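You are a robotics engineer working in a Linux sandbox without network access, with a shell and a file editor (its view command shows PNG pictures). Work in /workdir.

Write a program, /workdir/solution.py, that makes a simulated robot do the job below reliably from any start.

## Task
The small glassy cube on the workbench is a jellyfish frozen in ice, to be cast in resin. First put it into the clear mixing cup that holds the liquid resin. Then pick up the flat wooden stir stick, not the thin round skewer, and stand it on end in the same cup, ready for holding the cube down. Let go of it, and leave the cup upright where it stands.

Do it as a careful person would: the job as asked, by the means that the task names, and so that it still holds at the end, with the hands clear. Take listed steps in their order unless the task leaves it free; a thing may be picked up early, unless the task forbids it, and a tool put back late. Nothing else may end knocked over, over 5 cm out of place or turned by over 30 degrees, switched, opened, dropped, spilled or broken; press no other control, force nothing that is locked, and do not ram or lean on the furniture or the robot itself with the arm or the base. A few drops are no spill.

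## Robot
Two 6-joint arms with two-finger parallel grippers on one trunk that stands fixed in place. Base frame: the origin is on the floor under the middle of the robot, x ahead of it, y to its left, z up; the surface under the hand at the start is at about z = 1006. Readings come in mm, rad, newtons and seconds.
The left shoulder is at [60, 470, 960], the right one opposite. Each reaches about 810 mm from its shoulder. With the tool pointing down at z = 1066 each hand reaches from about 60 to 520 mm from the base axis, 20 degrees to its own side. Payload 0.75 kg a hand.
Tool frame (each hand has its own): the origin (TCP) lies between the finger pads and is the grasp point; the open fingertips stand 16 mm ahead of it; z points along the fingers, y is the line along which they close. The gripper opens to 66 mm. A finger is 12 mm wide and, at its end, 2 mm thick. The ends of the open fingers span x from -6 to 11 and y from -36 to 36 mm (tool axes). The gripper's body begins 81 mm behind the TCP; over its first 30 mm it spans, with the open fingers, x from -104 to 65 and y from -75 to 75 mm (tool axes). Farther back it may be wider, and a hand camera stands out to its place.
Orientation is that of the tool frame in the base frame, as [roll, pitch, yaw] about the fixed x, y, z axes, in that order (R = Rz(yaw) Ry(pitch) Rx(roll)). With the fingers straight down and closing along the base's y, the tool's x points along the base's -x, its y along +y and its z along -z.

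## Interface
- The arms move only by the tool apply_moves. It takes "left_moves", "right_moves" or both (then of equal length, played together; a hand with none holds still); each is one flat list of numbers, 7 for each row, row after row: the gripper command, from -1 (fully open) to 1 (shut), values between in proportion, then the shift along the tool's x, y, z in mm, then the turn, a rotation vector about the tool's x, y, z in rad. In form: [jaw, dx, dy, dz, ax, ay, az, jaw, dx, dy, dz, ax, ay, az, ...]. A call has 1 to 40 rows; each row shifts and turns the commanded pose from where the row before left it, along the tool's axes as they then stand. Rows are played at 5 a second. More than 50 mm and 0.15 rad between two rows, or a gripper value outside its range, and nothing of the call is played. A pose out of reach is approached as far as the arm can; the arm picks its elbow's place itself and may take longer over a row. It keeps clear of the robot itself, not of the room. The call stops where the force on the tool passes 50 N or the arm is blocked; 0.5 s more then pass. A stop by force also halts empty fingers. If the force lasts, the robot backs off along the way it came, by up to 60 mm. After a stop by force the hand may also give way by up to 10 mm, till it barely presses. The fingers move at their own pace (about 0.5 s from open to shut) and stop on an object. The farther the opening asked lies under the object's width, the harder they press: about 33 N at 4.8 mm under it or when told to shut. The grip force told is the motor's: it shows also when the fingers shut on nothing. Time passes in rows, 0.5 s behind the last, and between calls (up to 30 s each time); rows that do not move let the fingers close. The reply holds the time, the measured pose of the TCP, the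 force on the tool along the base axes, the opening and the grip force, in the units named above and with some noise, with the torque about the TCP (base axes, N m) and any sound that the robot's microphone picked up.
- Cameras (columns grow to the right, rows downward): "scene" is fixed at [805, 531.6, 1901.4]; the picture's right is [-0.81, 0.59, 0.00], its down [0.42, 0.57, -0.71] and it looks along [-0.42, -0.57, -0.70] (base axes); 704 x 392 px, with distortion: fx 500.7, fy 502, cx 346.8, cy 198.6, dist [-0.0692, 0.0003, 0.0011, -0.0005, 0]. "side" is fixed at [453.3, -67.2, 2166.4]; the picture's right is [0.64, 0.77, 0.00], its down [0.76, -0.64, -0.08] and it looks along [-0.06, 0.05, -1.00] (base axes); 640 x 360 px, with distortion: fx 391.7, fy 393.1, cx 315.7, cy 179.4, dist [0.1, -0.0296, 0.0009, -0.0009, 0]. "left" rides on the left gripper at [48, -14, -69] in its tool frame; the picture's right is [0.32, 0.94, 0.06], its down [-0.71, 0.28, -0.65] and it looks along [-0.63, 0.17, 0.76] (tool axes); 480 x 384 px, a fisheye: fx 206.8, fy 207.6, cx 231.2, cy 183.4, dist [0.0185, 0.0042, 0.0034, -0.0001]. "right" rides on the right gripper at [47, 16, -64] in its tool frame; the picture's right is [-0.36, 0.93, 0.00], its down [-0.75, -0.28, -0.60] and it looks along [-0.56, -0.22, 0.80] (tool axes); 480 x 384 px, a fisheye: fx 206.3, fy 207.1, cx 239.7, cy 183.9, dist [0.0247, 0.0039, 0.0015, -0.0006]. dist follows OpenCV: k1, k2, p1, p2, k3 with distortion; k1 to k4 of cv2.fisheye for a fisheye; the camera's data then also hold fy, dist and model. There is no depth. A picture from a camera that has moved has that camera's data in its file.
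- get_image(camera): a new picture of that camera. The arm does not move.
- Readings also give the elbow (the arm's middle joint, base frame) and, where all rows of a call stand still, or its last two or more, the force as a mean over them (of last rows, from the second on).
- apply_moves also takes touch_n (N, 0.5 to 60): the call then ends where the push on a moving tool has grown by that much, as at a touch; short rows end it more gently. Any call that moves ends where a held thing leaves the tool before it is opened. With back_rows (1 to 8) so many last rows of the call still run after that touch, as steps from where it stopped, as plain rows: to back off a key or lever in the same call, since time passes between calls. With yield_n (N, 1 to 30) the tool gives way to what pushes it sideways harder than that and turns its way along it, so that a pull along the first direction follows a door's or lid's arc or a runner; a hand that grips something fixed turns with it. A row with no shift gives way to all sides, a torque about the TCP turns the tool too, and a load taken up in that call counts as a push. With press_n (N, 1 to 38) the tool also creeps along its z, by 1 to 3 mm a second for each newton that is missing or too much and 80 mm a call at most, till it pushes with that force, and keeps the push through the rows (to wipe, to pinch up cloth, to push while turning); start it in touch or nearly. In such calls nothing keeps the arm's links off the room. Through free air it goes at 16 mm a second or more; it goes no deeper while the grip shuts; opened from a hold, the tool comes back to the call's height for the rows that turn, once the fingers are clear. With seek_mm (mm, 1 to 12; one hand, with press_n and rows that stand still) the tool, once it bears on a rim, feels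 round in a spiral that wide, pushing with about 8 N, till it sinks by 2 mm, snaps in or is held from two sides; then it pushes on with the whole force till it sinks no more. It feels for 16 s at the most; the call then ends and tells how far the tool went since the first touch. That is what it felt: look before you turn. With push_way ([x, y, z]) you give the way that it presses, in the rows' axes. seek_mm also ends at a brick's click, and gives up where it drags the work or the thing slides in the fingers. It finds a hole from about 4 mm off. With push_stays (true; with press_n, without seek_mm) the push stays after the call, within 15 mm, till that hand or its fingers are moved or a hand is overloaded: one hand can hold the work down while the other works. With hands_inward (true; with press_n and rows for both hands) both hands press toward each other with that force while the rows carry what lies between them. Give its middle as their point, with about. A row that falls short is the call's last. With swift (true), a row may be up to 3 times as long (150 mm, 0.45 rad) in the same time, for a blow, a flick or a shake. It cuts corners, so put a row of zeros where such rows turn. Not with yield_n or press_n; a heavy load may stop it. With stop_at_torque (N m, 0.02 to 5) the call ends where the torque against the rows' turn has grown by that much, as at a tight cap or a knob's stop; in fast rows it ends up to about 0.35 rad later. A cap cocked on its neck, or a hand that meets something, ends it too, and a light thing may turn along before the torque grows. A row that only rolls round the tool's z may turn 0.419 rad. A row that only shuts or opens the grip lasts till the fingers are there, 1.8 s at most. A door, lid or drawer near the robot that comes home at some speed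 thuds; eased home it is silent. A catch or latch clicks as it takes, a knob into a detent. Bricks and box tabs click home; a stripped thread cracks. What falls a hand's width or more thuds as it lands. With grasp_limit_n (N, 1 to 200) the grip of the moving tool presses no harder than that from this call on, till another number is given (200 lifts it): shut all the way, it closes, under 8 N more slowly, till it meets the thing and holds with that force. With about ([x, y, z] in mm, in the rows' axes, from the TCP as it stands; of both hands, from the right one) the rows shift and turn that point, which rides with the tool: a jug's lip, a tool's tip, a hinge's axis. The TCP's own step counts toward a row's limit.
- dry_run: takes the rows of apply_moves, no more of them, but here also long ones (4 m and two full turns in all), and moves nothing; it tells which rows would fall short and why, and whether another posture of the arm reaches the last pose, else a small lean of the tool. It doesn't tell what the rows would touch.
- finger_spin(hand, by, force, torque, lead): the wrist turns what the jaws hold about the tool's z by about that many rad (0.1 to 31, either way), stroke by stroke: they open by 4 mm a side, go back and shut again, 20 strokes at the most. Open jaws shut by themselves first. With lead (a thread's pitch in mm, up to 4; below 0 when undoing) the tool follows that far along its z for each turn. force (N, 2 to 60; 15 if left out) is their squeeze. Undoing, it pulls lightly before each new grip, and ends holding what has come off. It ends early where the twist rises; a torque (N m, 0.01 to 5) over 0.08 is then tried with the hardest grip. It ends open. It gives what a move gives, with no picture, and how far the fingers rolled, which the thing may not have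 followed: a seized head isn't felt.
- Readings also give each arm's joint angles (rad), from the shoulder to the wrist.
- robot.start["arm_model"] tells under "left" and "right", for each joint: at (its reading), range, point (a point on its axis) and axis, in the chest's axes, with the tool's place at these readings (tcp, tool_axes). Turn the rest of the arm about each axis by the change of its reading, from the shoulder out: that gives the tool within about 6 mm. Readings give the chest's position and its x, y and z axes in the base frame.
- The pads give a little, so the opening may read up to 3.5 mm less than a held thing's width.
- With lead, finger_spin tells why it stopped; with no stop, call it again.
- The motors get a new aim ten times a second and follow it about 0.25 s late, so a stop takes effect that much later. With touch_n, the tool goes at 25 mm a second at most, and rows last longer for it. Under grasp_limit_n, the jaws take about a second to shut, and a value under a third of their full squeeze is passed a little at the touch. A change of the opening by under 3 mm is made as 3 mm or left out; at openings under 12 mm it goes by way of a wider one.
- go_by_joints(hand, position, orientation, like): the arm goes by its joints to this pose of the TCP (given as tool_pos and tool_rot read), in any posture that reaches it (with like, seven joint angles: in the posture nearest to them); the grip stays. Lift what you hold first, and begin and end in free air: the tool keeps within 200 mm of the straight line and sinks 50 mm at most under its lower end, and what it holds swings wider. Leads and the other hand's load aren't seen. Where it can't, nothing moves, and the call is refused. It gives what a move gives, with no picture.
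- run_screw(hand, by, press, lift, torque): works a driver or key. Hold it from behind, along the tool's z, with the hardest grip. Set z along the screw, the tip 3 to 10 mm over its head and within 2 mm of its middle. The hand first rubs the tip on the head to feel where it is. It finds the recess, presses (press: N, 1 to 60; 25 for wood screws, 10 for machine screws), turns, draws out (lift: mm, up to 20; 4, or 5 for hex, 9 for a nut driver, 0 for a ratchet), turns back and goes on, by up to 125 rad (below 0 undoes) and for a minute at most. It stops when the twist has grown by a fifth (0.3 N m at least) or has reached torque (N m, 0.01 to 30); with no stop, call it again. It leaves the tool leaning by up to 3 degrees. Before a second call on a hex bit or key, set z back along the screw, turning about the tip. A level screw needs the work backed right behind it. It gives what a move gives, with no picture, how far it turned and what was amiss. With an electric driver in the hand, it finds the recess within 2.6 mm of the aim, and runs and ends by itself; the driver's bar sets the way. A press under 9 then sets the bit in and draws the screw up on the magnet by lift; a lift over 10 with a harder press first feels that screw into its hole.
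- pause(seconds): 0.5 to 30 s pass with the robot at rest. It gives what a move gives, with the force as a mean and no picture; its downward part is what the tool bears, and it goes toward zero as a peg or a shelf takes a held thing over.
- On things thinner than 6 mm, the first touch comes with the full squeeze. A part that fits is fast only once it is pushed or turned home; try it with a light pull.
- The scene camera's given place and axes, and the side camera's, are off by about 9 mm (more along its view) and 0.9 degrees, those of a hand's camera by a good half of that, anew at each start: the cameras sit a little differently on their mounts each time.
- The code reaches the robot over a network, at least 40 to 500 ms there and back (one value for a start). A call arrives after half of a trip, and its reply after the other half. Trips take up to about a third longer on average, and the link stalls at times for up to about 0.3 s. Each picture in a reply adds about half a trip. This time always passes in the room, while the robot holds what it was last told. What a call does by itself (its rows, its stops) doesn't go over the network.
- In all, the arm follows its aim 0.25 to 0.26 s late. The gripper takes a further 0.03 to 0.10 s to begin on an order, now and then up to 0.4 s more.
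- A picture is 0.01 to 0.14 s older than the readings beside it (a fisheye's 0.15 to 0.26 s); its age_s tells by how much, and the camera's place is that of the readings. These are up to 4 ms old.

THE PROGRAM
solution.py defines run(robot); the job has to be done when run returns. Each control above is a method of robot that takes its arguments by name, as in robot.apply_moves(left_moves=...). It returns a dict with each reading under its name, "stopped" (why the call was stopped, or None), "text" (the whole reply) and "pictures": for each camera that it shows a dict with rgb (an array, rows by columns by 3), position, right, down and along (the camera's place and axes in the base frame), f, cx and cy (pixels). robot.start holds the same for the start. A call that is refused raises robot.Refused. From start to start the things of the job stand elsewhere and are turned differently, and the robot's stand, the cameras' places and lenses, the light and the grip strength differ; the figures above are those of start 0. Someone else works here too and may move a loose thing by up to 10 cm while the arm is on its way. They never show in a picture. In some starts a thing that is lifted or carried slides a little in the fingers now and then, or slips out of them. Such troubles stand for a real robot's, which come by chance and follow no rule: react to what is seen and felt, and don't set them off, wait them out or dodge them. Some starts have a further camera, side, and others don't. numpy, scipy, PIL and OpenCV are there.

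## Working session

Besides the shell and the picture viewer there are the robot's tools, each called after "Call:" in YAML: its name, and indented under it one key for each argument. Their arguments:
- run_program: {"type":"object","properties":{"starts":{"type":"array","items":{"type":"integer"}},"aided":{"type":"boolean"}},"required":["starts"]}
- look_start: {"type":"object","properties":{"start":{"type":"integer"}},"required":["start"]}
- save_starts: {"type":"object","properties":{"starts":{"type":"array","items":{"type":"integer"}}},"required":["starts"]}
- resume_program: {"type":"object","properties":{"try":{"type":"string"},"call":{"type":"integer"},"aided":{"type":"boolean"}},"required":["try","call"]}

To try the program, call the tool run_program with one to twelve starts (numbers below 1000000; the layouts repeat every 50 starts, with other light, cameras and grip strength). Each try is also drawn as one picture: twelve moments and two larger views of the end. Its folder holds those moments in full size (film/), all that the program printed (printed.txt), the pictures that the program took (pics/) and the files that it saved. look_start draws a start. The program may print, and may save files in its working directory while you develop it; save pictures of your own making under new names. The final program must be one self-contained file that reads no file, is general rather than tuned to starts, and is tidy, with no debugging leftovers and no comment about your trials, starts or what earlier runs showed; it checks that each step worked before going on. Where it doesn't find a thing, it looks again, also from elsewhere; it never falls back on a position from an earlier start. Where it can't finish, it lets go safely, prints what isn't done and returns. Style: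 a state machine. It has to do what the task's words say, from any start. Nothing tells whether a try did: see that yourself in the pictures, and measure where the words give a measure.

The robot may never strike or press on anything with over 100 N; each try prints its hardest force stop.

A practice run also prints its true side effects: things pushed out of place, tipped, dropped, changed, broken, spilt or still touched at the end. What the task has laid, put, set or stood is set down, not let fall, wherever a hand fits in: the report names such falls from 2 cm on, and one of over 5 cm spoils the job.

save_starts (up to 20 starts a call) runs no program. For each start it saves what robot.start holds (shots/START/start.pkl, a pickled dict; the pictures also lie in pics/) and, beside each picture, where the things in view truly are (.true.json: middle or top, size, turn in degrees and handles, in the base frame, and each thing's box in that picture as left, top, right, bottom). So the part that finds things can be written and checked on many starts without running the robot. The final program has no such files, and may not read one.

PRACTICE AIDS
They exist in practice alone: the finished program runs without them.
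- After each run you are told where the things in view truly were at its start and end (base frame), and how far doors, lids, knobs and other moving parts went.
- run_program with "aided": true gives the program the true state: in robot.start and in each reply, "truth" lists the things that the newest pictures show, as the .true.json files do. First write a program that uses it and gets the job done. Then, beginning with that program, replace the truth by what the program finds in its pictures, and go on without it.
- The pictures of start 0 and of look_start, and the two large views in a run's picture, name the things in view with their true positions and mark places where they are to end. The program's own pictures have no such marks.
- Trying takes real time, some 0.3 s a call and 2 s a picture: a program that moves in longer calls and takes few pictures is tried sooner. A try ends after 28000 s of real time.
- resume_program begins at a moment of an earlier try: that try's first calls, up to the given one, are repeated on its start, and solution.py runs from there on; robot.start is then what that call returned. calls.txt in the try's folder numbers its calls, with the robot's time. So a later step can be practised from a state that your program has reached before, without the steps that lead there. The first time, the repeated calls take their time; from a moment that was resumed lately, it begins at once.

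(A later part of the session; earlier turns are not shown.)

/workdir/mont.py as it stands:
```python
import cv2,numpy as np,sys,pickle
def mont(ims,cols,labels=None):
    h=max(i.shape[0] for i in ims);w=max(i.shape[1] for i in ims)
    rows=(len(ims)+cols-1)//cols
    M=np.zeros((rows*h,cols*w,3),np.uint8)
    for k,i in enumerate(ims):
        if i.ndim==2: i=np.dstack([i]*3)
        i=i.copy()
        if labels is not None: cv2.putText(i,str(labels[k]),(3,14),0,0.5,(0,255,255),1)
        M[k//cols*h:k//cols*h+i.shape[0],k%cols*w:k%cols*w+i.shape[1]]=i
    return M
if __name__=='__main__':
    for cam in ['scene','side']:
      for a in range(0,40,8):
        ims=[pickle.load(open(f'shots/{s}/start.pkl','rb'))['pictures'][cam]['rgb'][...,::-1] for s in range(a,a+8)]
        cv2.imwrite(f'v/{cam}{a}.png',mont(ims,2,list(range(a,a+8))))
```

```bash
cd /workdir; mkdir -p src; cat > src/kin0.py <<'E'
import numpy as np, cv2, time, pickle
from scipy.spatial.transform import Rotation as Rot
UP=np.array([0,0,1.])
def unit(v): v=np.asarray(v,float); return v/np.linalg.norm(v)
def rv(v): return Rot.from_rotvec(v).as_matrix()
def Rz(a): return rv([0,0,a])
def Ry(a): return rv([0,a,0])
def tool_frame(head,tilt,roll=0):
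    return Rz(head)@Ry(np.pi-tilt)@Rz(roll)
class Arm:
    def __init__(s,robot,name,state):
        s.robot=robot;s.name=name;s.state=state;s.jaw=-1
        s.sh=np.array([60,470 if name=='left' else -470,960.]);s.sg=-1 if name=='left' else 1
        s.L1,s.L2,s.L3=305.8,300.,199.8
    def pose(s):
        r=s.state['r'];return np.array(r[s.name+'_tool_pos'],float),Rot.from_euler('xyz',r[s.name+'_tool_rot']).as_matrix()
    def width(s): return s.state['r'][s.name+'_gripper_width']
    def ik(s,p,R,near=None):
        w=p-s.L3*R[:,2]-s.sh;d=np.linalg.norm(w)
        if d>604: return None
        a0=np.arctan2(w[1],w[0]);e=np.arctan2(np.hypot(w[0],w[1]),w[2])
        a1=e-np.arccos((s.L1**2+d*d-s.L2**2)/(2*s.L1*d));a2=e+np.arccos((s.L2**2+d*d-s.L1**2)/(2*s.L2*d))
        M=(Rz(a0)@Ry(a2)).T@R
        a,b,c=Rot.from_matrix(M).as_euler('ZYZ')
        wrap=lambda x:(x+np.pi)%(2*np.pi)-np.pi
        o=[np.array([a0,a1-.196,a2-a1+.196,*t]) for t in [(a,b,c),(wrap(a+np.pi),-b,wrap(c+np.pi))]]
        o=[q for q in o if -1.82<q[4]<2.19 and q[1]<1.21 and abs(q[3])<3.04 and abs(q[5])<3.04]
        if not o: return None
        near=s.q() if near is None else near
        return min(o,key=lambda q:np.abs(q-near).sum())
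    def q(s):
        j=np.array(s.state['r'][s.name+'_joint angles']);return j[[0,1,3,4,5,6]]*[s.sg,1,1,s.sg,1,s.sg]
    def fk(s,q):
        A=Rz(q[0]);F=A@Ry(q[1]+q[2]);R=F@Rz(q[3])@Ry(q[4])@Rz(q[5])
        return s.sh+s.L1*(A@Ry(q[1]+.196))[:,2]+s.L2*F[:,2]+s.L3*R[:,2],R
    def play(s,poses,**kw):
        p0,R0=poses[0];rows=[]
        for p,R in poses[1:]:
            rows.append([s.jaw,*(R0.T@(p-p0)),*Rot.from_matrix(R0.T@R).as_rotvec()]);p0,R0=p,R
        for i in range(0,len(rows),40):
            r=s.state['r']=s.robot.apply_moves(**{s.name+'_moves':[float(x) for row in rows[i:i+40] for x in row]},**kw)
            if r['stopped']: print('STOP',r['stopped']);break
        return r
    def line(s,p,R=None,step=30,**kw):
        p0,R0=s.pose();R=R0 if R is None else R;w=Rot.from_matrix(R0.T@R).as_rotvec()
        n=int(max(np.linalg.norm(p-p0)/step,np.linalg.norm(w)/.12))+1
        return s.play([(p0+(p-p0)*t,R0@rv(w*t)) for t in np.linspace(0,1,n+1)],**kw)
    def joint(s,p,R):
        q0=s.q();q1=s.ik(p,R)
        if q1 is None: print('no ik',p);return None
        n=2
        while True:
            P=[s.fk(q0+(q1-q0)*t) for t in np.linspace(0,1,n+1)]
            if all(np.linalg.norm(a[0]-b[0])<42 and Rot.from_matrix(a[1].T@b[1]).magnitude()<.14 for a,b in zip(P,P[1:])): break
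            n+=2
        return s.play(P)
    def grip(s,w,**kw):
        s.jaw=1-2*w/66;s.state['r']=s.robot.apply_moves(**{s.name+'_moves':[s.jaw,0,0,0,0,0,0]},**kw);return s.state['r']
LOG=[]
def snap(robot,state,cam,tag=''):
    r=robot.get_image(camera=cam);LOG.append(dict(cam=cam,tag=tag,pic=r['pictures'][cam],truth=r.get('truth'),read={k:v for k,v in state['r'].items() if k not in('pictures','truth','text')}));return r
def th(r,n):
    for t in r.get('truth') or []:
        if t['name']==n: return t
E
cat src/kin0.py > solution.py; cat >> solution.py <<'E'
def run(robot):
  try:
    S={'r':robot.start};A=Arm(robot,'left',S);B=Arm(robot,'right',S)
    print(A.fk(A.q()),A.pose(),B.fk(B.q()),B.pose())
    B.joint(np.array([300,-470,1200.]),tool_frame(0,0))
    cube=th(robot.start,'jellyfish ice cube');cup=th(robot.start,'mixing cup')
    c=np.array(cube['centre']);u=np.array(cup['centre']);z0=cup['foot_top_z'][0];rim=cup['foot_top_z'][1]
    head=np.arctan2(*(c-A.sh)[1::-1]);y=np.radians(cube['yaw']);y=head+(y-head+np.pi/4)%(np.pi/2)-np.pi/4
    R=tool_frame(y,0.2)
    g=c+[0,0,14]
    A.joint(g+[0,0,160],R);snap(robot,S,'left','high')
    A.line(g+[0,0,50],R);snap(robot,S,'left','low');snap(robot,S,'scene')
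    A.line(g,R,10);snap(robot,S,'left','at');print(A.pose()[0],g,S['r']['left_wrist_force'])
    A.grip(0);print('w',A.width(),S['r']['left_finger_force']);r=snap(robot,S,'left','shut');print(th(r,'jellyfish ice cube'),A.pose()[0])
    A.line(g+[0,0,160],R);r=snap(robot,S,'left','lift');print(th(r,'jellyfish ice cube'),A.pose()[0],A.width())
    head=np.arctan2(*(u-A.sh)[1::-1])
    p=np.array([u[0],u[1],rim+45])
    for t in np.arange(.2,1.5,.05):
        R=tool_frame(head,t)
        if np.linalg.norm(p-200*R[:,2]-A.sh)<590: break
    print('tilt',t)
    A.joint(p,R);r=snap(robot,S,'left','over');print(th(r,'jellyfish ice cube'),A.pose()[0],A.width());snap(robot,S,'scene')
    A.line(p-[0,0,20],R);r=snap(robot,S,'left','over');print(th(r,'jellyfish ice cube'),A.pose()[0],A.width())
    r=A.grip(60);print(r['text']);r=snap(robot,S,'left','drop');print(th(r,'jellyfish ice cube'))
    A.line(p,R)
    for i in range(3):
        r=robot.pause(seconds=3);print(th(r,'jellyfish ice cube'))
    snap(robot,S,'left');snap(robot,S,'scene')
    A.grip(0);snap(robot,S,'left')
    A.joint(np.array([300,470,1200.]),tool_frame(0,0));snap(robot,S,'scene')
  finally: pickle.dump(LOG,open('log.pkl','wb'))
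E
```

```text
(no output)
```

Call:
run_program:
  starts: [11,27]
  aided: true

```text
start 11: the program ran to its end; ended at 33 s after 29 calls; force stops 0; side effects: none; picture: runs/004_start11/film.png
truly, at the start (base frame, mm): jellyfish ice cube middle [322.0, 111.0, 884.0], turned -41.0 degrees; mixing cup middle [357.0, -72.0, 925.0], turned -73.0 degrees; stir stick middle [344.0, -248.0, 868.0], turned -93.0 degrees; stick tin middle [296.0, -238.0, 918.0], turned -148.0 degrees; bamboo skewer middle [466.0, -176.0, 868.0], turned 21.0 degrees; sanding block middle [373.0, -399.0, 879.0], turned -82.0 degrees; tongs middle [554.0, -288.0, 881.0], turned -54.0 degrees; hard felt polishing block middle [469.0, -448.0, 881.0], turned -83.0 degrees; ice cube mould middle [616.0, 553.0, 890.0], turned -25.0 degrees; sanding block middle [391.0, -516.0, 879.0], turned -99.0 degrees
truly, at the end (base frame, mm): jellyfish ice cube middle [358.0, -67.0, 942.0], turned -80.0 degrees; mixing cup middle [357.0, -72.0, 925.0], turned -73.0 degrees; stir stick middle [344.0, -248.0, 868.0], turned -93.0 degrees; sanding block middle [391.0, -516.0, 879.0], turned -99.0 degrees; sanding block middle [373.0, -399.0, 879.0], turned -82.0 degrees; hard felt polishing block middle [469.0, -448.0, 881.0], turned -83.0 degrees; stick tin middle [296.0, -238.0, 918.0], turned -148.0 degrees; vacuum chamber lid middle [610.0, -714.0, 1026.0], turned to -0.0 degrees (shut 0.0, open 105.0); ice cube mould middle [616.0, 553.0, 890.0], turned -25.0 degrees; tongs middle [554.0, -288.0, 881.0], turned -54.0 degrees
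truly, parts that move: vacuum chamber lid turns from 0 (shut) to 105 (open) degrees: -0 at the start, -0 to -0 on the way, -0 at the end; kitchen scale tare button slides from 0 (shut) to 2 (open) mm: -0 at the start, -0 to -0 on the way, -0 at the end
72466,  0.99996571, -0.00739621],
       [ 0.00890713, -0.00736279, -0.99993322]])) (array([ 283.4, -212.1, 1171.4]), array([[-0.99995305, -0.00366087, -0.00897228],
       [-0.0035925 ,  0.99996448, -0.00762486],
       [ 0.00899988, -0.00759227, -0.99993068]]))
[320.5 109.2 895.9] [322. 111. 898.] [0.4, -2.8, 6.2]
w 41.8 30.1
{'name': 'jellyfish ice cube', 'centre': [320.0, 109.0, 885.0], 'size': [43.0, 43.0, 35.0], 'yaw': -44.0, 'tilt': 1, 'foot_top_z': [867.0, 903.0]} [320.5 109.2 895.4]
{'name': 'jellyfish ice cube', 'centre': [322.0, 109.0, 1026.0], 'size': [43.0, 43.0, 35.0], 'yaw': -43.0, 'tilt': 3, 'foot_top_z': [1007.0, 1045.0]} [ 322.3  108.8 1036.6] 41.8
tilt 0.44999999999999996
{'name': 'jellyfish ice cube', 'centre': [359.0, -71.0, 1039.0], 'size': [43.0, 43.0, 35.0], 'yaw': -63.0, 'tilt': 15, 'foot_top_z': [1015.0, 1062.0]} [ 357.2  -66.7 1049.3] 41.8
{'name': 'jellyfish ice cube', 'centre': [360.0, -78.0, 1004.0], 'size': [43.0, 43.0, 35.0], 'yaw': -64.0, 'tilt': 15, 'foot_top_z': [981.0, 1027.0]} [ 359.   -74.6 1015.2] 41.8
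t: 15.7
left_tool_pos: [358.7, -73.6, 1011.2]
left_tool_rot: [3.138, 0.456, 2.066]
left_wrist_force: [-6.2, 12.7, -2.3]
left_mean force: [-5.77, 11.44, -2.03]
left_moment: [0.28, 0.02, -0.01]
left_gripper_width: 60.0
left_finger_force: 0.0
left_joint angles: [1.068, 0.679, 0.0, 0.778, -0.002, 1.23, -0.007]
left_elbow: [172.8, 263.9, 1156.0]
right_tool_pos: [304.4, -473.1, 1197.7]
right_tool_rot: [3.131, -0.009, 3.138]
right_wrist_force: [12.0, 0.9, 9.1]
right_mean force: [12.63, 1.01, 9.7]
right_moment: [-0.09, -0.44, -0.11]
right_gripper_width: 66.1
right_finger_force: 0.0
right_joint angles: [-0.021, -0.271, 0.0, 1.384, 0.01, 2.039, -0.012]
right_elbow: [37.0, -470.1, 1265.1]
left joints allow a turn about the tool's z of: [2.967, -2.967]
chest position: [-0.0, -0.1, 960.0]
chest axes: [[1.0, 0.0, 0.0], [0.0, 1.0, 0.0], [0.0, 0.0, 1.0]]
{'name': 'jellyfish ice cube', 'centre': [359.0, -67.0, 947.0], 'size': [43.0, 43.0, 35.0], 'yaw': -69.0, 'tilt': 54, 'foot_top_z': [913.0, 982.0]}
{'name': 'jellyfish ice cube', 'centre': [358.0, -67.0, 942.0], 'size': [43.0, 43.0, 35.0], 'yaw': -80.0, 'tilt': 12, 'foot_top_z': [919.0, 966.0]}
{'name': 'jellyfish ice cube', 'centre': [358.0, -67.0, 942.0], 'size': [43.0, 43.0, 35.0], 'yaw': -80.0, 'tilt': 12, 'foot_top_z': [919.0, 966.0]}
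{'name': 'jellyfish ice cube', 'centre': [358.0, -67.0, 942.0], 'size': [43.0, 43.0, 35.0], 'yaw': -80.0, 'tilt': 12, 'foot_top_z': [919.0, 966.0]}

start 27: the program ran to its end; ended at 50 s after 29 calls; force stops 0; side effects: none; picture: runs/004_start27/film.png
truly, at the start (base frame, mm): jellyfish ice cube middle [417.0, 136.0, 839.0], turned -78.0 degrees; mixing cup middle [491.0, 70.0, 882.0], turned -78.0 degrees; stir stick middle [513.0, -103.0, 823.0], turned -87.0 degrees; stick tin middle [466.0, -118.0, 874.0], turned -108.0 degrees
truly, at the end (base frame, mm): jellyfish ice cube middle [490.0, 65.0, 897.0], turned -77.0 degrees; mixing cup middle [491.0, 70.0, 882.0], turned -78.0 degrees; stir stick middle [513.0, -103.0, 823.0], turned -87.0 degrees; sanding block middle [538.0, -361.0, 833.0], turned -45.0 degrees
  [-0.00196158,  0.9999296 , -0.01170217],
       [ 0.00656597, -0.01168906, -0.99991012]])) (array([ 280.5,  -76.3, 1127.2]), array([[-9.99987324e-01, -6.55567896e-04, -4.99211897e-03],
       [-5.92646147e-04,  9.99920501e-01, -1.25952816e-02],
       [ 4.99997917e-03, -1.25921634e-02, -9.99908215e-01]]))
[418.6 135.9 852.5] [417. 136. 853.] [4.1, -2.6, 5.8]
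w 43.2 28.1
{'name': 'jellyfish ice cube', 'centre': [420.0, 136.0, 841.0], 'size': [44.0, 44.0, 36.0], 'yaw': -72.0, 'tilt': 3, 'foot_top_z': [821.0, 860.0]} [419.2 135.2 852.2]
{'name': 'jellyfish ice cube', 'centre': [412.0, 137.0, 979.0], 'size': [44.0, 44.0, 36.0], 'yaw': -74.0, 'tilt': 5, 'foot_top_z': [959.0, 1000.0]} [414.9 136.7 989.6] 43.2
tilt 0.25
{'name': 'jellyfish ice cube', 'centre': [492.0, 72.0, 994.0], 'size': [44.0, 44.0, 36.0], 'yaw': -39.0, 'tilt': 5, 'foot_top_z': [973.0, 1015.0]} [ 492.    70.6 1006.7] 43.2
{'name': 'jellyfish ice cube', 'centre': [492.0, 69.0, 954.0], 'size': [44.0, 44.0, 36.0], 'yaw': -39.0, 'tilt': 5, 'foot_top_z': [934.0, 975.0]} [492.7  68.1 973.4] 43.2
t: 26.8
left_tool_pos: [492.5, 68.2, 971.1]
left_tool_rot: [-3.141, 0.26, 2.4]
left_wrist_force: [-9.9, 9.5, -2.3]
left_mean force: [-4.87, 5.14, 0.77]
left_moment: [-0.25, -0.3, -0.06]
left_gripper_width: 60.2
left_finger_force: 0.0
left_joint angles: [0.749, 0.703, 0.0, 0.822, -0.002, 1.356, 0.005]
left_elbow: [235.1, 307.0, 1150.0]
right_tool_pos: [303.9, -472.8, 1196.5]
right_tool_rot: [3.128, -0.012, 3.137]
right_wrist_force: [12.0, 1.2, 9.6]
right_mean force: [12.25, 1.12, 10.65]
right_moment: [-0.1, -0.39, -0.09]
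right_gripper_width: 66.0
right_finger_force: 0.1
right_joint angles: [-0.023, -0.272, 0.0, 1.389, 0.016, 2.037, -0.012]
right_elbow: [36.9, -469.1, 1265.0]
left joints allow a turn about the tool's z of: [2.967, -2.967]
chest position: [0.0, 0.1, 960.1]
chest axes: [[1.0, 0.0, 0.0], [0.0, 1.0, 0.0], [0.0, 0.0, 1.0]]
{'name': 'jellyfish ice cube', 'centre': [490.0, 65.0, 895.0], 'size': [44.0, 44.0, 36.0], 'yaw': -76.0, 'tilt': 7, 'foot_top_z': [874.0, 917.0]}
{'name': 'jellyfish ice cube', 'centre': [490.0, 65.0, 897.0], 'size': [44.0, 44.0, 36.0], 'yaw': -77.0, 'tilt': 8, 'foot_top_z': [875.0, 919.0]}
{'name': 'jellyfish ice cube', 'centre': [490.0, 65.0, 897.0], 'size': [44.0, 44.0, 36.0], 'yaw': -77.0, 'tilt': 8, 'foot_top_z': [875.0, 919.0]}
{'name': 'jellyfish ice cube', 'centre': [490.0, 65.0, 897.0], 'size': [44.0, 44.0, 36.0], 'yaw': -77.0, 'tilt': 8, 'foot_top_z': [875.0, 919.0]}
```

```bash
cd /workdir; cat > vlog.py <<'E'
import sys,pickle,cv2
from mont import mont
L=pickle.load(open(sys.argv[1]+'/log.pkl','rb'))
cams=sys.argv[2].split(',')
I=[(i,l) for i,l in enumerate(L) if l['cam'] in cams]
if len(sys.argv)>3: I=I[slice(*map(int,sys.argv[3].split(':')))]
cv2.imwrite('v/log.png',mont([l['pic']['rgb'][...,::-1] for i,l in I],3 if cams[0] in('left','right') else 2,[f"{i} {l['tag']}" for i,l in I]))
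E
python3 vlog.py runs/004_start11 left; python3 - <<'E'
import cv2,glob
from mont import mont
f=sorted(glob.glob('/workdir/runs/004_start27/pics/*scene.png'))
cv2.imwrite('/workdir/v/a.png',mont([cv2.resize(cv2.imread(x)[90:380,240:540],None,fx=1.7,fy=1.7,interpolation=cv2.INTER_CUBIC) for x in f[2:5]],3))
E
```

```text
(no output)
```

View /workdir/v/log.png

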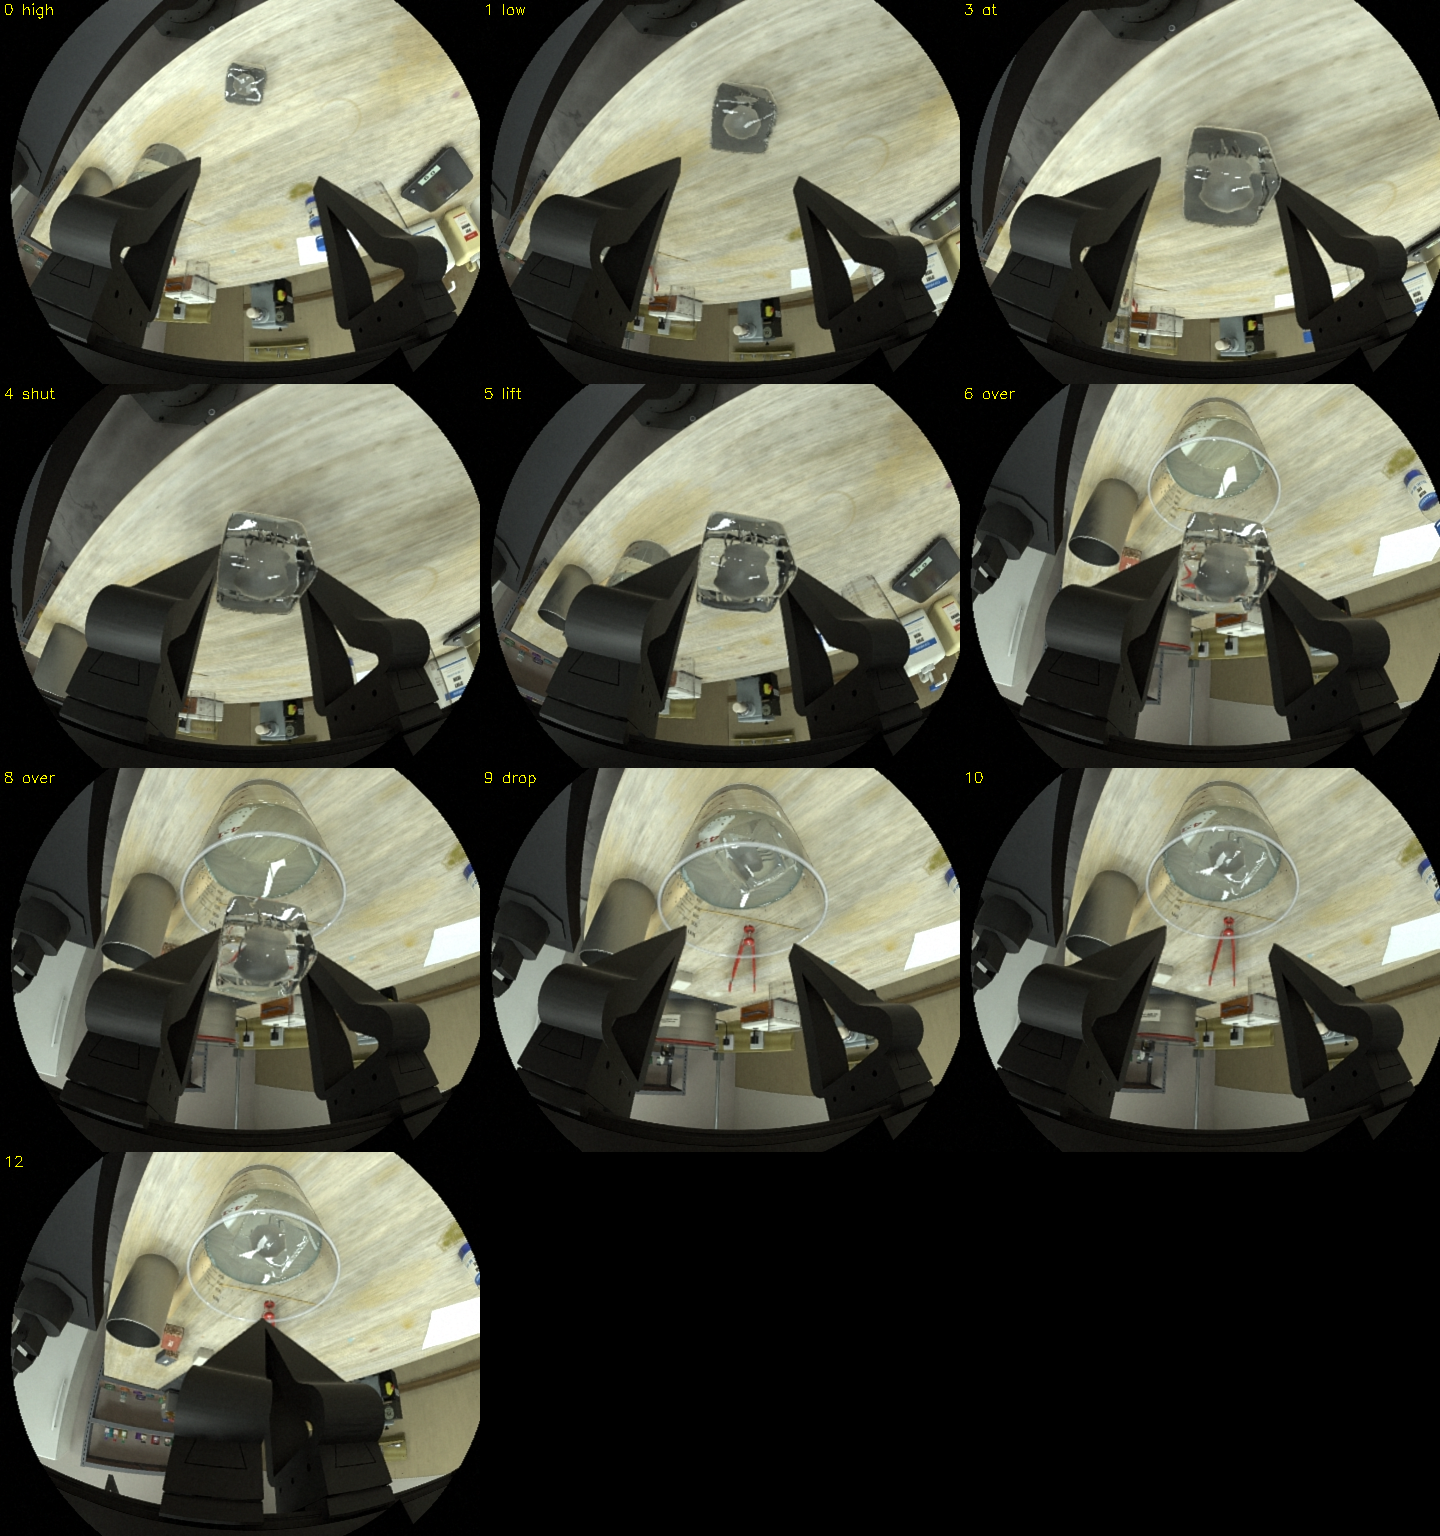

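View /workdir/v/a.png

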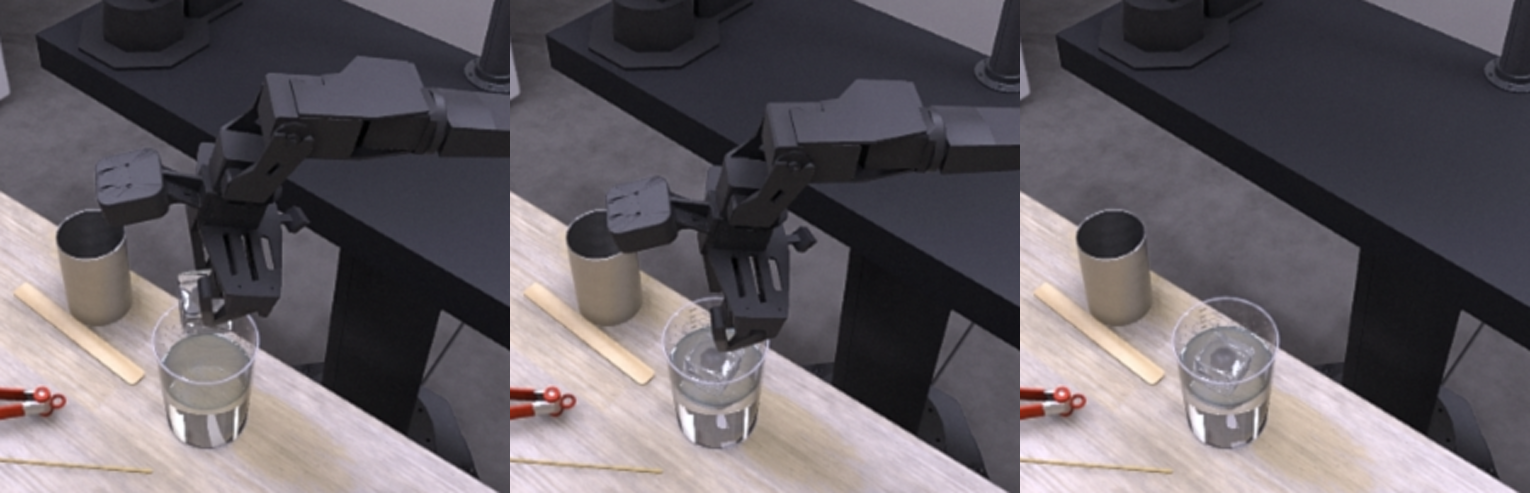

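```bash
cd /workdir; cat > geo.py <<'E'
import numpy as np,cv2,json,glob,pickle
from scipy.spatial.transform import Rotation as Rot
from scipy.optimize import least_squares
def rv(v): return Rot.from_rotvec(v).as_matrix()
def Rz(a): return rv([0,0,a])
class Cam:
    def __init__(s,p):
        s.p=np.array(p['position'],float);R=np.array([p['right'],p['down'],p['along']],float).T
        u,_,v=np.linalg.svd(R);s.R=u@v
        s.f=np.array([p['f'],p.get('fy',p['f'])]);s.c=np.array([p['cx'],p['cy']]);s.d=np.array(p.get('dist',np.zeros(5)),float);s.fish=p.get('model')=='fisheye'
        s.h,s.w=p['rgb'].shape[:2]
    def proj(s,X,p=None,R=None):
        p=s.p if p is None else p;R=s.R if R is None else R
        Y=(np.asarray(X,float)-p)@R;d=s.d
        if s.fish:
            r=np.hypot(Y[...,0],Y[...,1])+1e-9;t=np.arctan2(r,Y[...,2]);t2=np.minimum(t,1.5)**2
            xy=Y[...,:2]*(t*(1+t2*(d[0]+t2*(d[1]+t2*(d[2]+t2*d[3]))))/r)[...,None]
        else:
            xy=Y[...,:2]/np.maximum(Y[...,2:],1);x,y=xy[...,0],xy[...,1];r2=np.minimum(x*x+y*y,1.5);k=1+r2*(d[0]+r2*(d[1]+r2*d[4]))
            xy=np.stack([x*k+2*d[2]*x*y+d[3]*(r2+2*x*x),y*k+d[2]*(r2+2*y*y)+2*d[3]*x*y],-1)
        return xy*s.f+s.c
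def boxpts(t):
    a=np.array(t['size'])/2;n=t['name'];c=np.array(t['centre'])
    P=np.array([[i,j,k] for i in(-1,1) for j in(-1,1) for k in(-1,1)])*a
    an=np.linspace(0,2*np.pi,48,endpoint=False);ring=lambda r,z:np.c_[r*np.cos(an),r*np.sin(an),z+0*an]
    if n=='stick tin': P=np.r_[ring(a[0],-a[2]),ring(a[0],a[2])]
    if 'mixing cup' in n: r=a[:2].mean();P=np.r_[ring(r*TAPER,-a[2]),ring(r,a[2])]
    return P@Rz(np.radians(t['yaw'])).T+c
TAPER=.8
def pbox(cam,t,p=None,R=None):
    u=cam.proj(boxpts(t),p,R);return np.r_[u.min(0),u.max(0)]
E
python3 - <<'E'
from geo import *
np.set_printoptions(precision=1,suppress=True,linewidth=200)
L=pickle.load(open('runs/004_start11/log.pkl','rb'))
print(L[1]['truth'][:2]); print(glob.glob('runs/004_start11/pics/*')[:8])
M=[]
for s in range(40):
    st=pickle.load(open(f'shots/{s}/start.pkl','rb'))
    for h in('left','right'):
        c=Cam(st['pictures'][h]);R=Rot.from_euler('xyz',st[h+'_tool_rot']).as_matrix()
        M.append(np.r_[R.T@(c.p-st[h+'_tool_pos']),100*R.T@c.R[:,2],c.f[0]])
M=np.array(M);print(M.min(0),M.max(0),M.mean(0),M.std(0),sep='\n')
for s,h in [(2,'left'),(15,'right'),(25,'left'),(10,'scene'),(27,'scene')]:
    st=pickle.load(open(f'shots/{s}/start.pkl','rb'));c=Cam(st['pictures'][h])
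    T=[t for t in json.load(open(f'shots/{s}/pics/000_{h}.true.json'))['things'] if 'box' in t and 'size' in t]
    def res(x): return np.concatenate([pbox(c,t,c.p+x[:3],rv(x[3:]/57.3)@c.R)-t['box'] for t in T]+[x[:3]/10])
    r=least_squares(res,np.zeros(6),loss='cauchy');print(s,h,r.x)
    for t,e in zip(T,r.fun[:-3].reshape(-1,4)): print('   ',t['name'],t['box'],e)
E
```

```text
[{'name': 'jellyfish ice cube', 'centre': [322.0, 111.0, 884.0], 'size': [43.0, 43.0, 35.0], 'yaw': -41.0, 'tilt': 0, 'foot_top_z': [867.0, 902.0]}, {'name': 'mixing cup', 'centre': [357.0, -72.0, 925.0], 'size': [89.0, 88.0, 117.0], 'yaw': -73.0, 'tilt': 0, 'foot_top_z': [867.0, 984.0]}]
['runs/004_start11/pics/014_left.png', 'runs/004_start11/pics/000_scene.png', 'runs/004_start11/pics/017_scene.json', 'runs/004_start11/pics/000_left.json', 'runs/004_start11/pics/016_left.json', 'runs/004_start11/pics/028_left.png', 'runs/004_start11/pics/029_scene.png', 'runs/004_start11/pics/000_left.png']
[ 44.4 -20.2 -70.3 -65.5 -22.6  74.6 195.2]
[ 58.8  20.8 -62.  -50.8  22.4  84.8 231. ]
[ 51.   -0.  -66.2 -58.3  -0.1  79.5 210.1]
[ 3.4 14.3  2.   4.  16.2  3.   8.3]
2 left [7.3 1.3 3.7 2.4 0.3 2.6]
    jellyfish ice cube [195, 157, 220, 187] [-0.6 -0.   0.3  0.6]
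    mixing cup [122, 187, 173, 258] [ 1.4  1.5 -3.8 -3.1]
    stir stick [19, 160, 24, 167] [ 0.4 -0.5 59.7 22.9]
    stick tin [15, 140, 65, 173] [-2.   2.7 -0.4 27.1]
    blue dye bottle cap [177, 242, 188, 254] [-2.6 -1.6  1.6  0. ]
    blue dye bottle [175, 217, 192, 245] [-3.3 -3.2  0.7  9.5]
15 right [-8.  -4.5 -2.5  1.4  1.3  0.2]
    jellyfish ice cube [383, 96, 416, 128] [ 2.   1.  -0.4 -0.6]
    mixing cup [289, 77, 367, 147] [ 4.4  3.7 -2.7  0.1]
    stir stick [171, 119, 268, 134] [ 0.3  2.1  0.6 -1.1]
    stick tin [195, 80, 246, 139] [-0.3 -0.5 -0.4  0.2]
    sanding block [153, 150, 194, 182] [-2.  -0.2  0.3  3.2]
    tongs [199, 143, 271, 221] [ 0.9 -5.3  2.7  9.2]
    bamboo skewer [269, 131, 279, 204] [-0.1 -0.6 -0.8  0.4]
25 left [-6.4 -3.6  4.4 -2.7  1.9 -2.4]
    jellyfish ice cube [208, 115, 235, 143] [ 0.  -0.6  1.   0.3]
    mixing cup [144, 180, 191, 243] [-7.9  1.  -3.3 -1.4]
    stir stick [105, 136, 138, 153] [-24.4 -12.    7.9   5.2]
    stick tin [64, 103, 128, 158] [ 0.1  0.1 -4.4 -4.7]
    blue dye bottle cap [235, 236, 245, 247] [-4.2 -0.1 -0.2  2.6]
    sanding block [41, 113, 74, 149] [ 0.1  0.6 -4.2 -5.5]
    blue dye bottle [235, 212, 248, 239] [-6.8 -0.5  0.6 11.4]
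10 scene [ 2.2 12.4  2.2  0.3 -0.5 -1. ]
    jellyfish ice cube [448, 256, 477, 289] [-0.4 -1.4  2.2  2.6]
    mixing cup [351, 229, 410, 316] [ 2.1  1.6 -0.4 -0.8]
    stir stick [225, 311, 337, 323] [-0.2  0.6  1.2  1.2]
    sanding block [149, 315, 207, 368] [-1.3 -0.7  0.2  2.3]
    sanding block [75, 357, 141, 405] [-1.1 -0.4  0.8 13.8]
    stick tin [252, 234, 300, 307] [-0.1 -0.   0.3 -0.3]
    spare mixing cup [581, 302, 669, 399] [ 3.7  3.9 -0.4 -0.4]
27 scene [ 8.  27.1  0.7 -1.  -0.3  2.2]
    jellyfish ice cube [404, 304, 438, 343] [-2.9 -0.5  0.4  4.5]
    mixing cup [329, 264, 393, 355] [-0.   2.5 -3.5 -0.3]
    stir stick [248, 256, 325, 317] [-0.5 -0.9  1.1  0.9]
    stick tin [273, 213, 318, 282] [-0.2  0.1  0.4  0. ]
```

```bash
cd /workdir; cat src/kin0.py > solution.py; cat >> solution.py <<'E'
def run(robot):
  try:
    S={'r':robot.start};A=Arm(robot,'left',S);B=Arm(robot,'right',S)
    pic=robot.start['pictures']['left'];p,R=A.pose();cp=R.T@(pic['position']-p)
    P=np.array([330,-130,1200.])
    Rl=tool_frame(-np.pi/2,1.3)
    A.joint(P+[0,260,70]-Rl@cp,Rl)
    for h in [0,np.pi/2,np.pi]:
        B.joint(P,tool_frame(h,0));robot.pause(seconds=.5);snap(robot,S,'left');snap(robot,S,'scene')
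    B.joint(P,tool_frame(0,0));B.joint(P,tool_frame(-np.pi/2,0));robot.pause(seconds=.5);snap(robot,S,'left')
    B.grip(0);snap(robot,S,'left')
  finally: pickle.dump(LOG,open('log.pkl','wb'))
E
```

```text
(no output)
```

Call:
run_program:
  starts: [27]
  aided: true

```text
start 27: the program ran to its end; ended at 18 s after 14 calls; force stops 0; side effects: none; picture: runs/005_start27/film.png
truly, at the start (base frame, mm): jellyfish ice cube middle [417.0, 136.0, 839.0], turned -78.0 degrees; mixing cup middle [491.0, 70.0, 882.0], turned -78.0 degrees; stir stick middle [513.0, -103.0, 823.0], turned -87.0 degrees; stick tin middle [466.0, -118.0, 874.0], turned -108.0 degrees
truly, at the end (base frame, mm): jellyfish ice cube middle [417.0, 136.0, 839.0], turned -78.0 degrees; mixing cup middle [491.0, 70.0, 882.0], turned -78.0 degrees; stir stick middle [513.0, -103.0, 823.0], turned -87.0 degrees; stick tin middle [466.0, -118.0, 874.0], turned -108.0 degrees
no ik [ 330. -130. 1200.]
no ik [ 330. -130. 1200.]
no ik [ 330. -130. 1200.]
no ik [ 330. -130. 1200.]
no ik [ 330. -130. 1200.]
```

```bash
cd /workdir; python3 - <<'E'
from geo import *
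from mont import mont
L=pickle.load(open(sorted(glob.glob('runs/*_start27'))[-1]+'/log.pkl','rb'))
O=[]
for l in L:
    if l['cam']!='left':continue
    c=Cam(l['pic']);r=l['read'];p=np.array(r['right_tool_pos']);R=Rot.from_euler('xyz',r['right_tool_rot']).as_matrix()
    ax=np.argmax(np.abs(R[0,:2]))
    a,z=np.meshgrid(np.arange(-130,130,.5),np.arange(-240,40,.5))
    X=p+a[...,None]*R[:,ax]+z[...,None]*R[:,2]
    u=c.proj(X).astype('f4');im=cv2.remap(l['pic']['rgb'][...,::-1],u,None,cv2.INTER_CUBIC)
    im=(255*np.clip(im/200,0,1)**.55).astype('u1')
    for g in range(-120,130,20): cv2.line(im,(2*(g+130),0),(2*(g+130),8),(0,255,255));cv2.putText(im,str(g),(2*(g+130)-12,20),0,.35,(0,255,255))
    for g in range(-220,40,20):
        cv2.putText(im,str(g),(0,2*(g+240)+4),0,.35,(0,255,255))
        for k in range(-120,130,20): cv2.circle(im,(2*(k+130),2*(g+240)),1,(0,255,255) if k and g else (0,0,255))
    cv2.putText(im,'xy'[ax],(480,540),0,1,(0,0,255));O.append(im)
cv2.imwrite('v/a.png',mont(O,3))
st=pickle.load(open('shots/27/start.pkl','rb'));c=Cam(st['pictures']['right']);R=Rot.from_euler('xyz',st['right_tool_rot']).as_matrix();print(R.T@(c.p-st['right_tool_pos']))
E
```

```text
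[ 48.93060388  15.67176332 -68.1589454 ]
```

View /workdir/v/a.png

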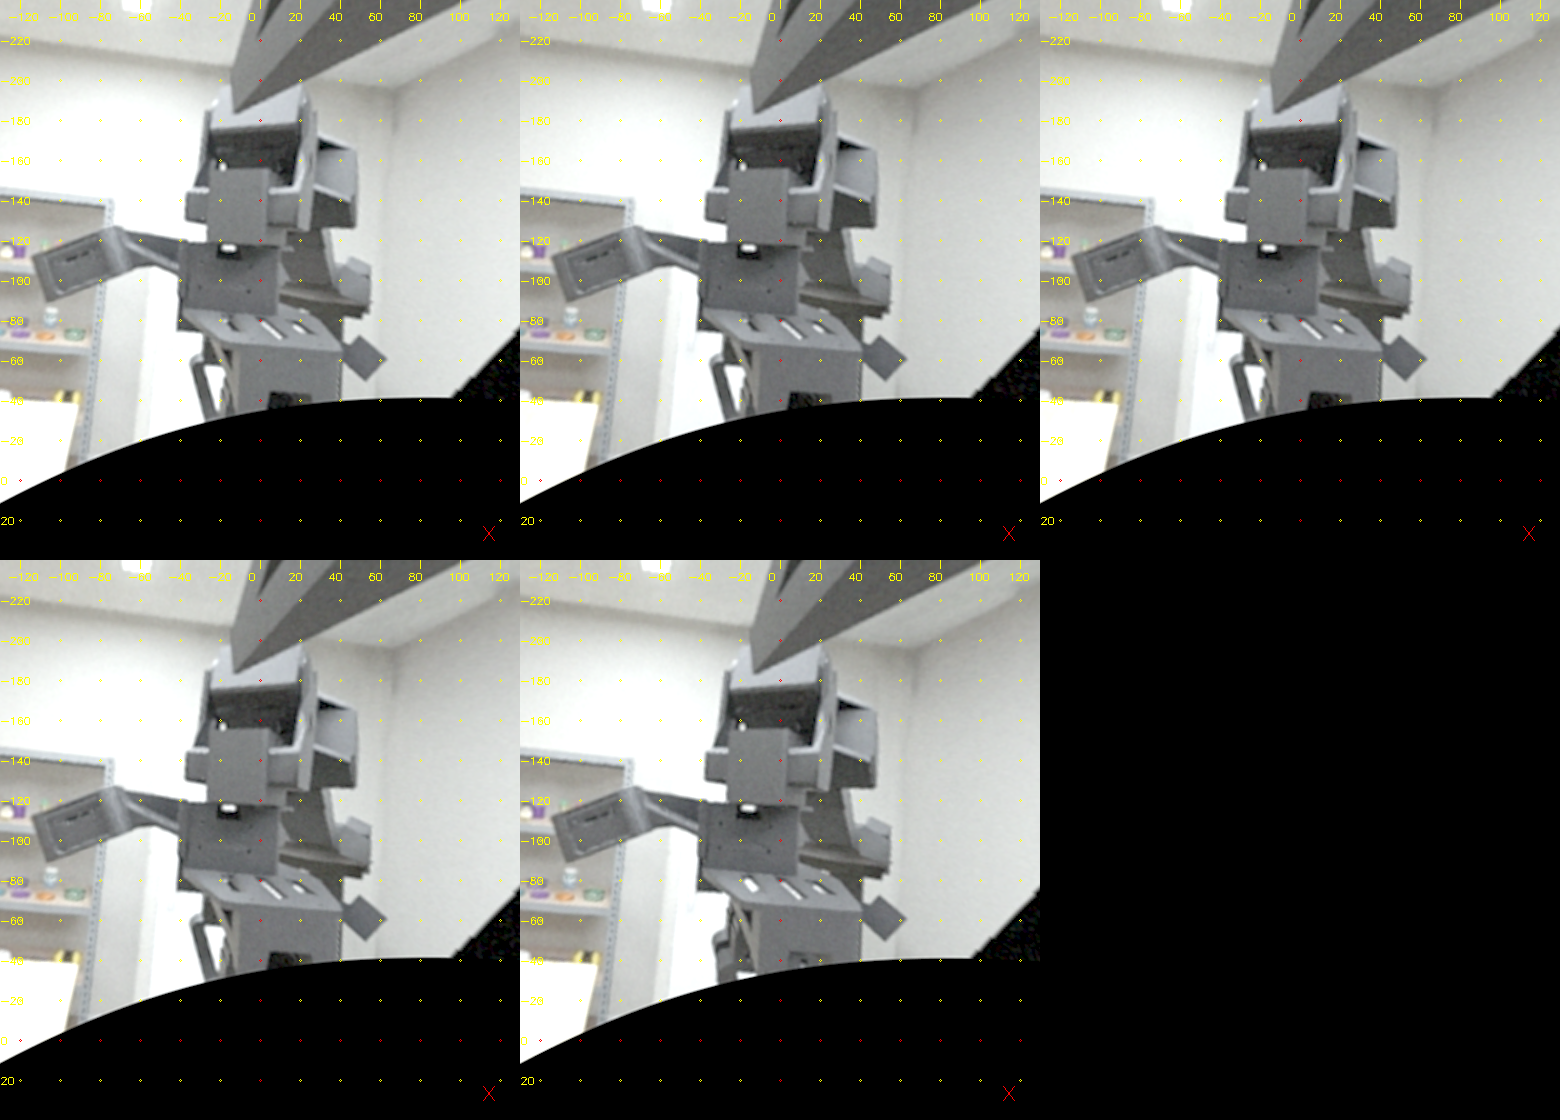

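```bash
cd /workdir; cat src/kin0.py > solution.py; cat >> solution.py <<'E'
def run(robot):
  try:
    S={'r':robot.start};A=Arm(robot,'left',S);B=Arm(robot,'right',S)
    pic=robot.start['pictures']['left'];p,R=A.pose();cp=R.T@(pic['position']-p)
    P=np.array([300,-150,1090.])
    Rl=tool_frame(-np.pi/2,1.05)
    A.joint(P+[0,290,50]-Rl@cp,Rl)
    for h in [0,np.pi/2]:
        B.joint(P,tool_frame(h,0));S['r']=robot.pause(seconds=.5);snap(robot,S,'left')
    B.grip(0);snap(robot,S,'left')
    B.joint(P,tool_frame(0,0));S['r']=robot.pause(seconds=.5);snap(robot,S,'left')
    B.joint(P+[0,80,50],tool_frame(np.pi/2,np.pi/2));S['r']=robot.pause(seconds=.5);snap(robot,S,'left')
    B.grip(66);snap(robot,S,'left')
  finally: pickle.dump(LOG,open('log.pkl','wb'))
E
```

```text
(no output)
```

Call:
run_program:
  starts: [27]
  aided: true

```text
start 27: the program ran to its end; ended at 32 s after 17 calls; force stops 0; side effects: none; picture: runs/006_start27/film.png
truly, at the start (base frame, mm): jellyfish ice cube middle [417.0, 136.0, 839.0], turned -78.0 degrees; mixing cup middle [491.0, 70.0, 882.0], turned -78.0 degrees; stir stick middle [513.0, -103.0, 823.0], turned -87.0 degrees; stick tin middle [466.0, -118.0, 874.0], turned -108.0 degrees
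truly, at the end (base frame, mm): jellyfish ice cube middle [417.0, 136.0, 839.0], turned -78.0 degrees; mixing cup middle [491.0, 70.0, 882.0], turned -78.0 degrees; stir stick middle [513.0, -103.0, 823.0], turned -87.0 degrees; stick tin middle [466.0, -118.0, 874.0], turned -108.0 degrees
```

```bash
cd /workdir; python3 - <<'E'
from geo import *
from mont import mont
L=pickle.load(open(sorted(glob.glob('runs/*_start27'))[-1]+'/log.pkl','rb'))
O=[]
for i,l in enumerate(L):
    c=Cam(l['pic']);r=l['read'];p=np.array(r['right_tool_pos']);R=Rot.from_euler('xyz',r['right_tool_rot']).as_matrix()
    ax=np.argmax(np.abs(R[0,:2]))
    z0=-200 if i<4 else -120
    a,z=np.meshgrid(np.arange(-130,130,.5),np.arange(z0,z0+240,.5))
    X=p+a[...,None]*R[:,ax]+(z[...,None]*R[:,2] if i<4 else z[...,None]*R[:,0]-75*R[:,2])
    u=c.proj(X).astype('f4');im=cv2.remap(l['pic']['rgb'][...,::-1],u,None,cv2.INTER_CUBIC)
    im=(255*np.clip(im/200,0,1)**.7).astype('u1')
    for g in range(-120,130,20): cv2.putText(im,str(g),(2*(g+130)-12,20),0,.35,(0,0,255))
    for g in range(z0+20,z0+240,20):
        cv2.putText(im,str(g),(0,2*(g-z0)+4),0,.35,(0,0,255))
        for k in range(-120,130,20): cv2.circle(im,(2*(k+130),2*(g-z0)),1,(255,0,0) if k and g else (0,0,255))
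    cv2.putText(im,'xy'[ax],(480,440),0,1,(0,0,255));O.append(im)
cv2.imwrite('v/a.png',mont(O,3))
E
```

```text
(no output)
```

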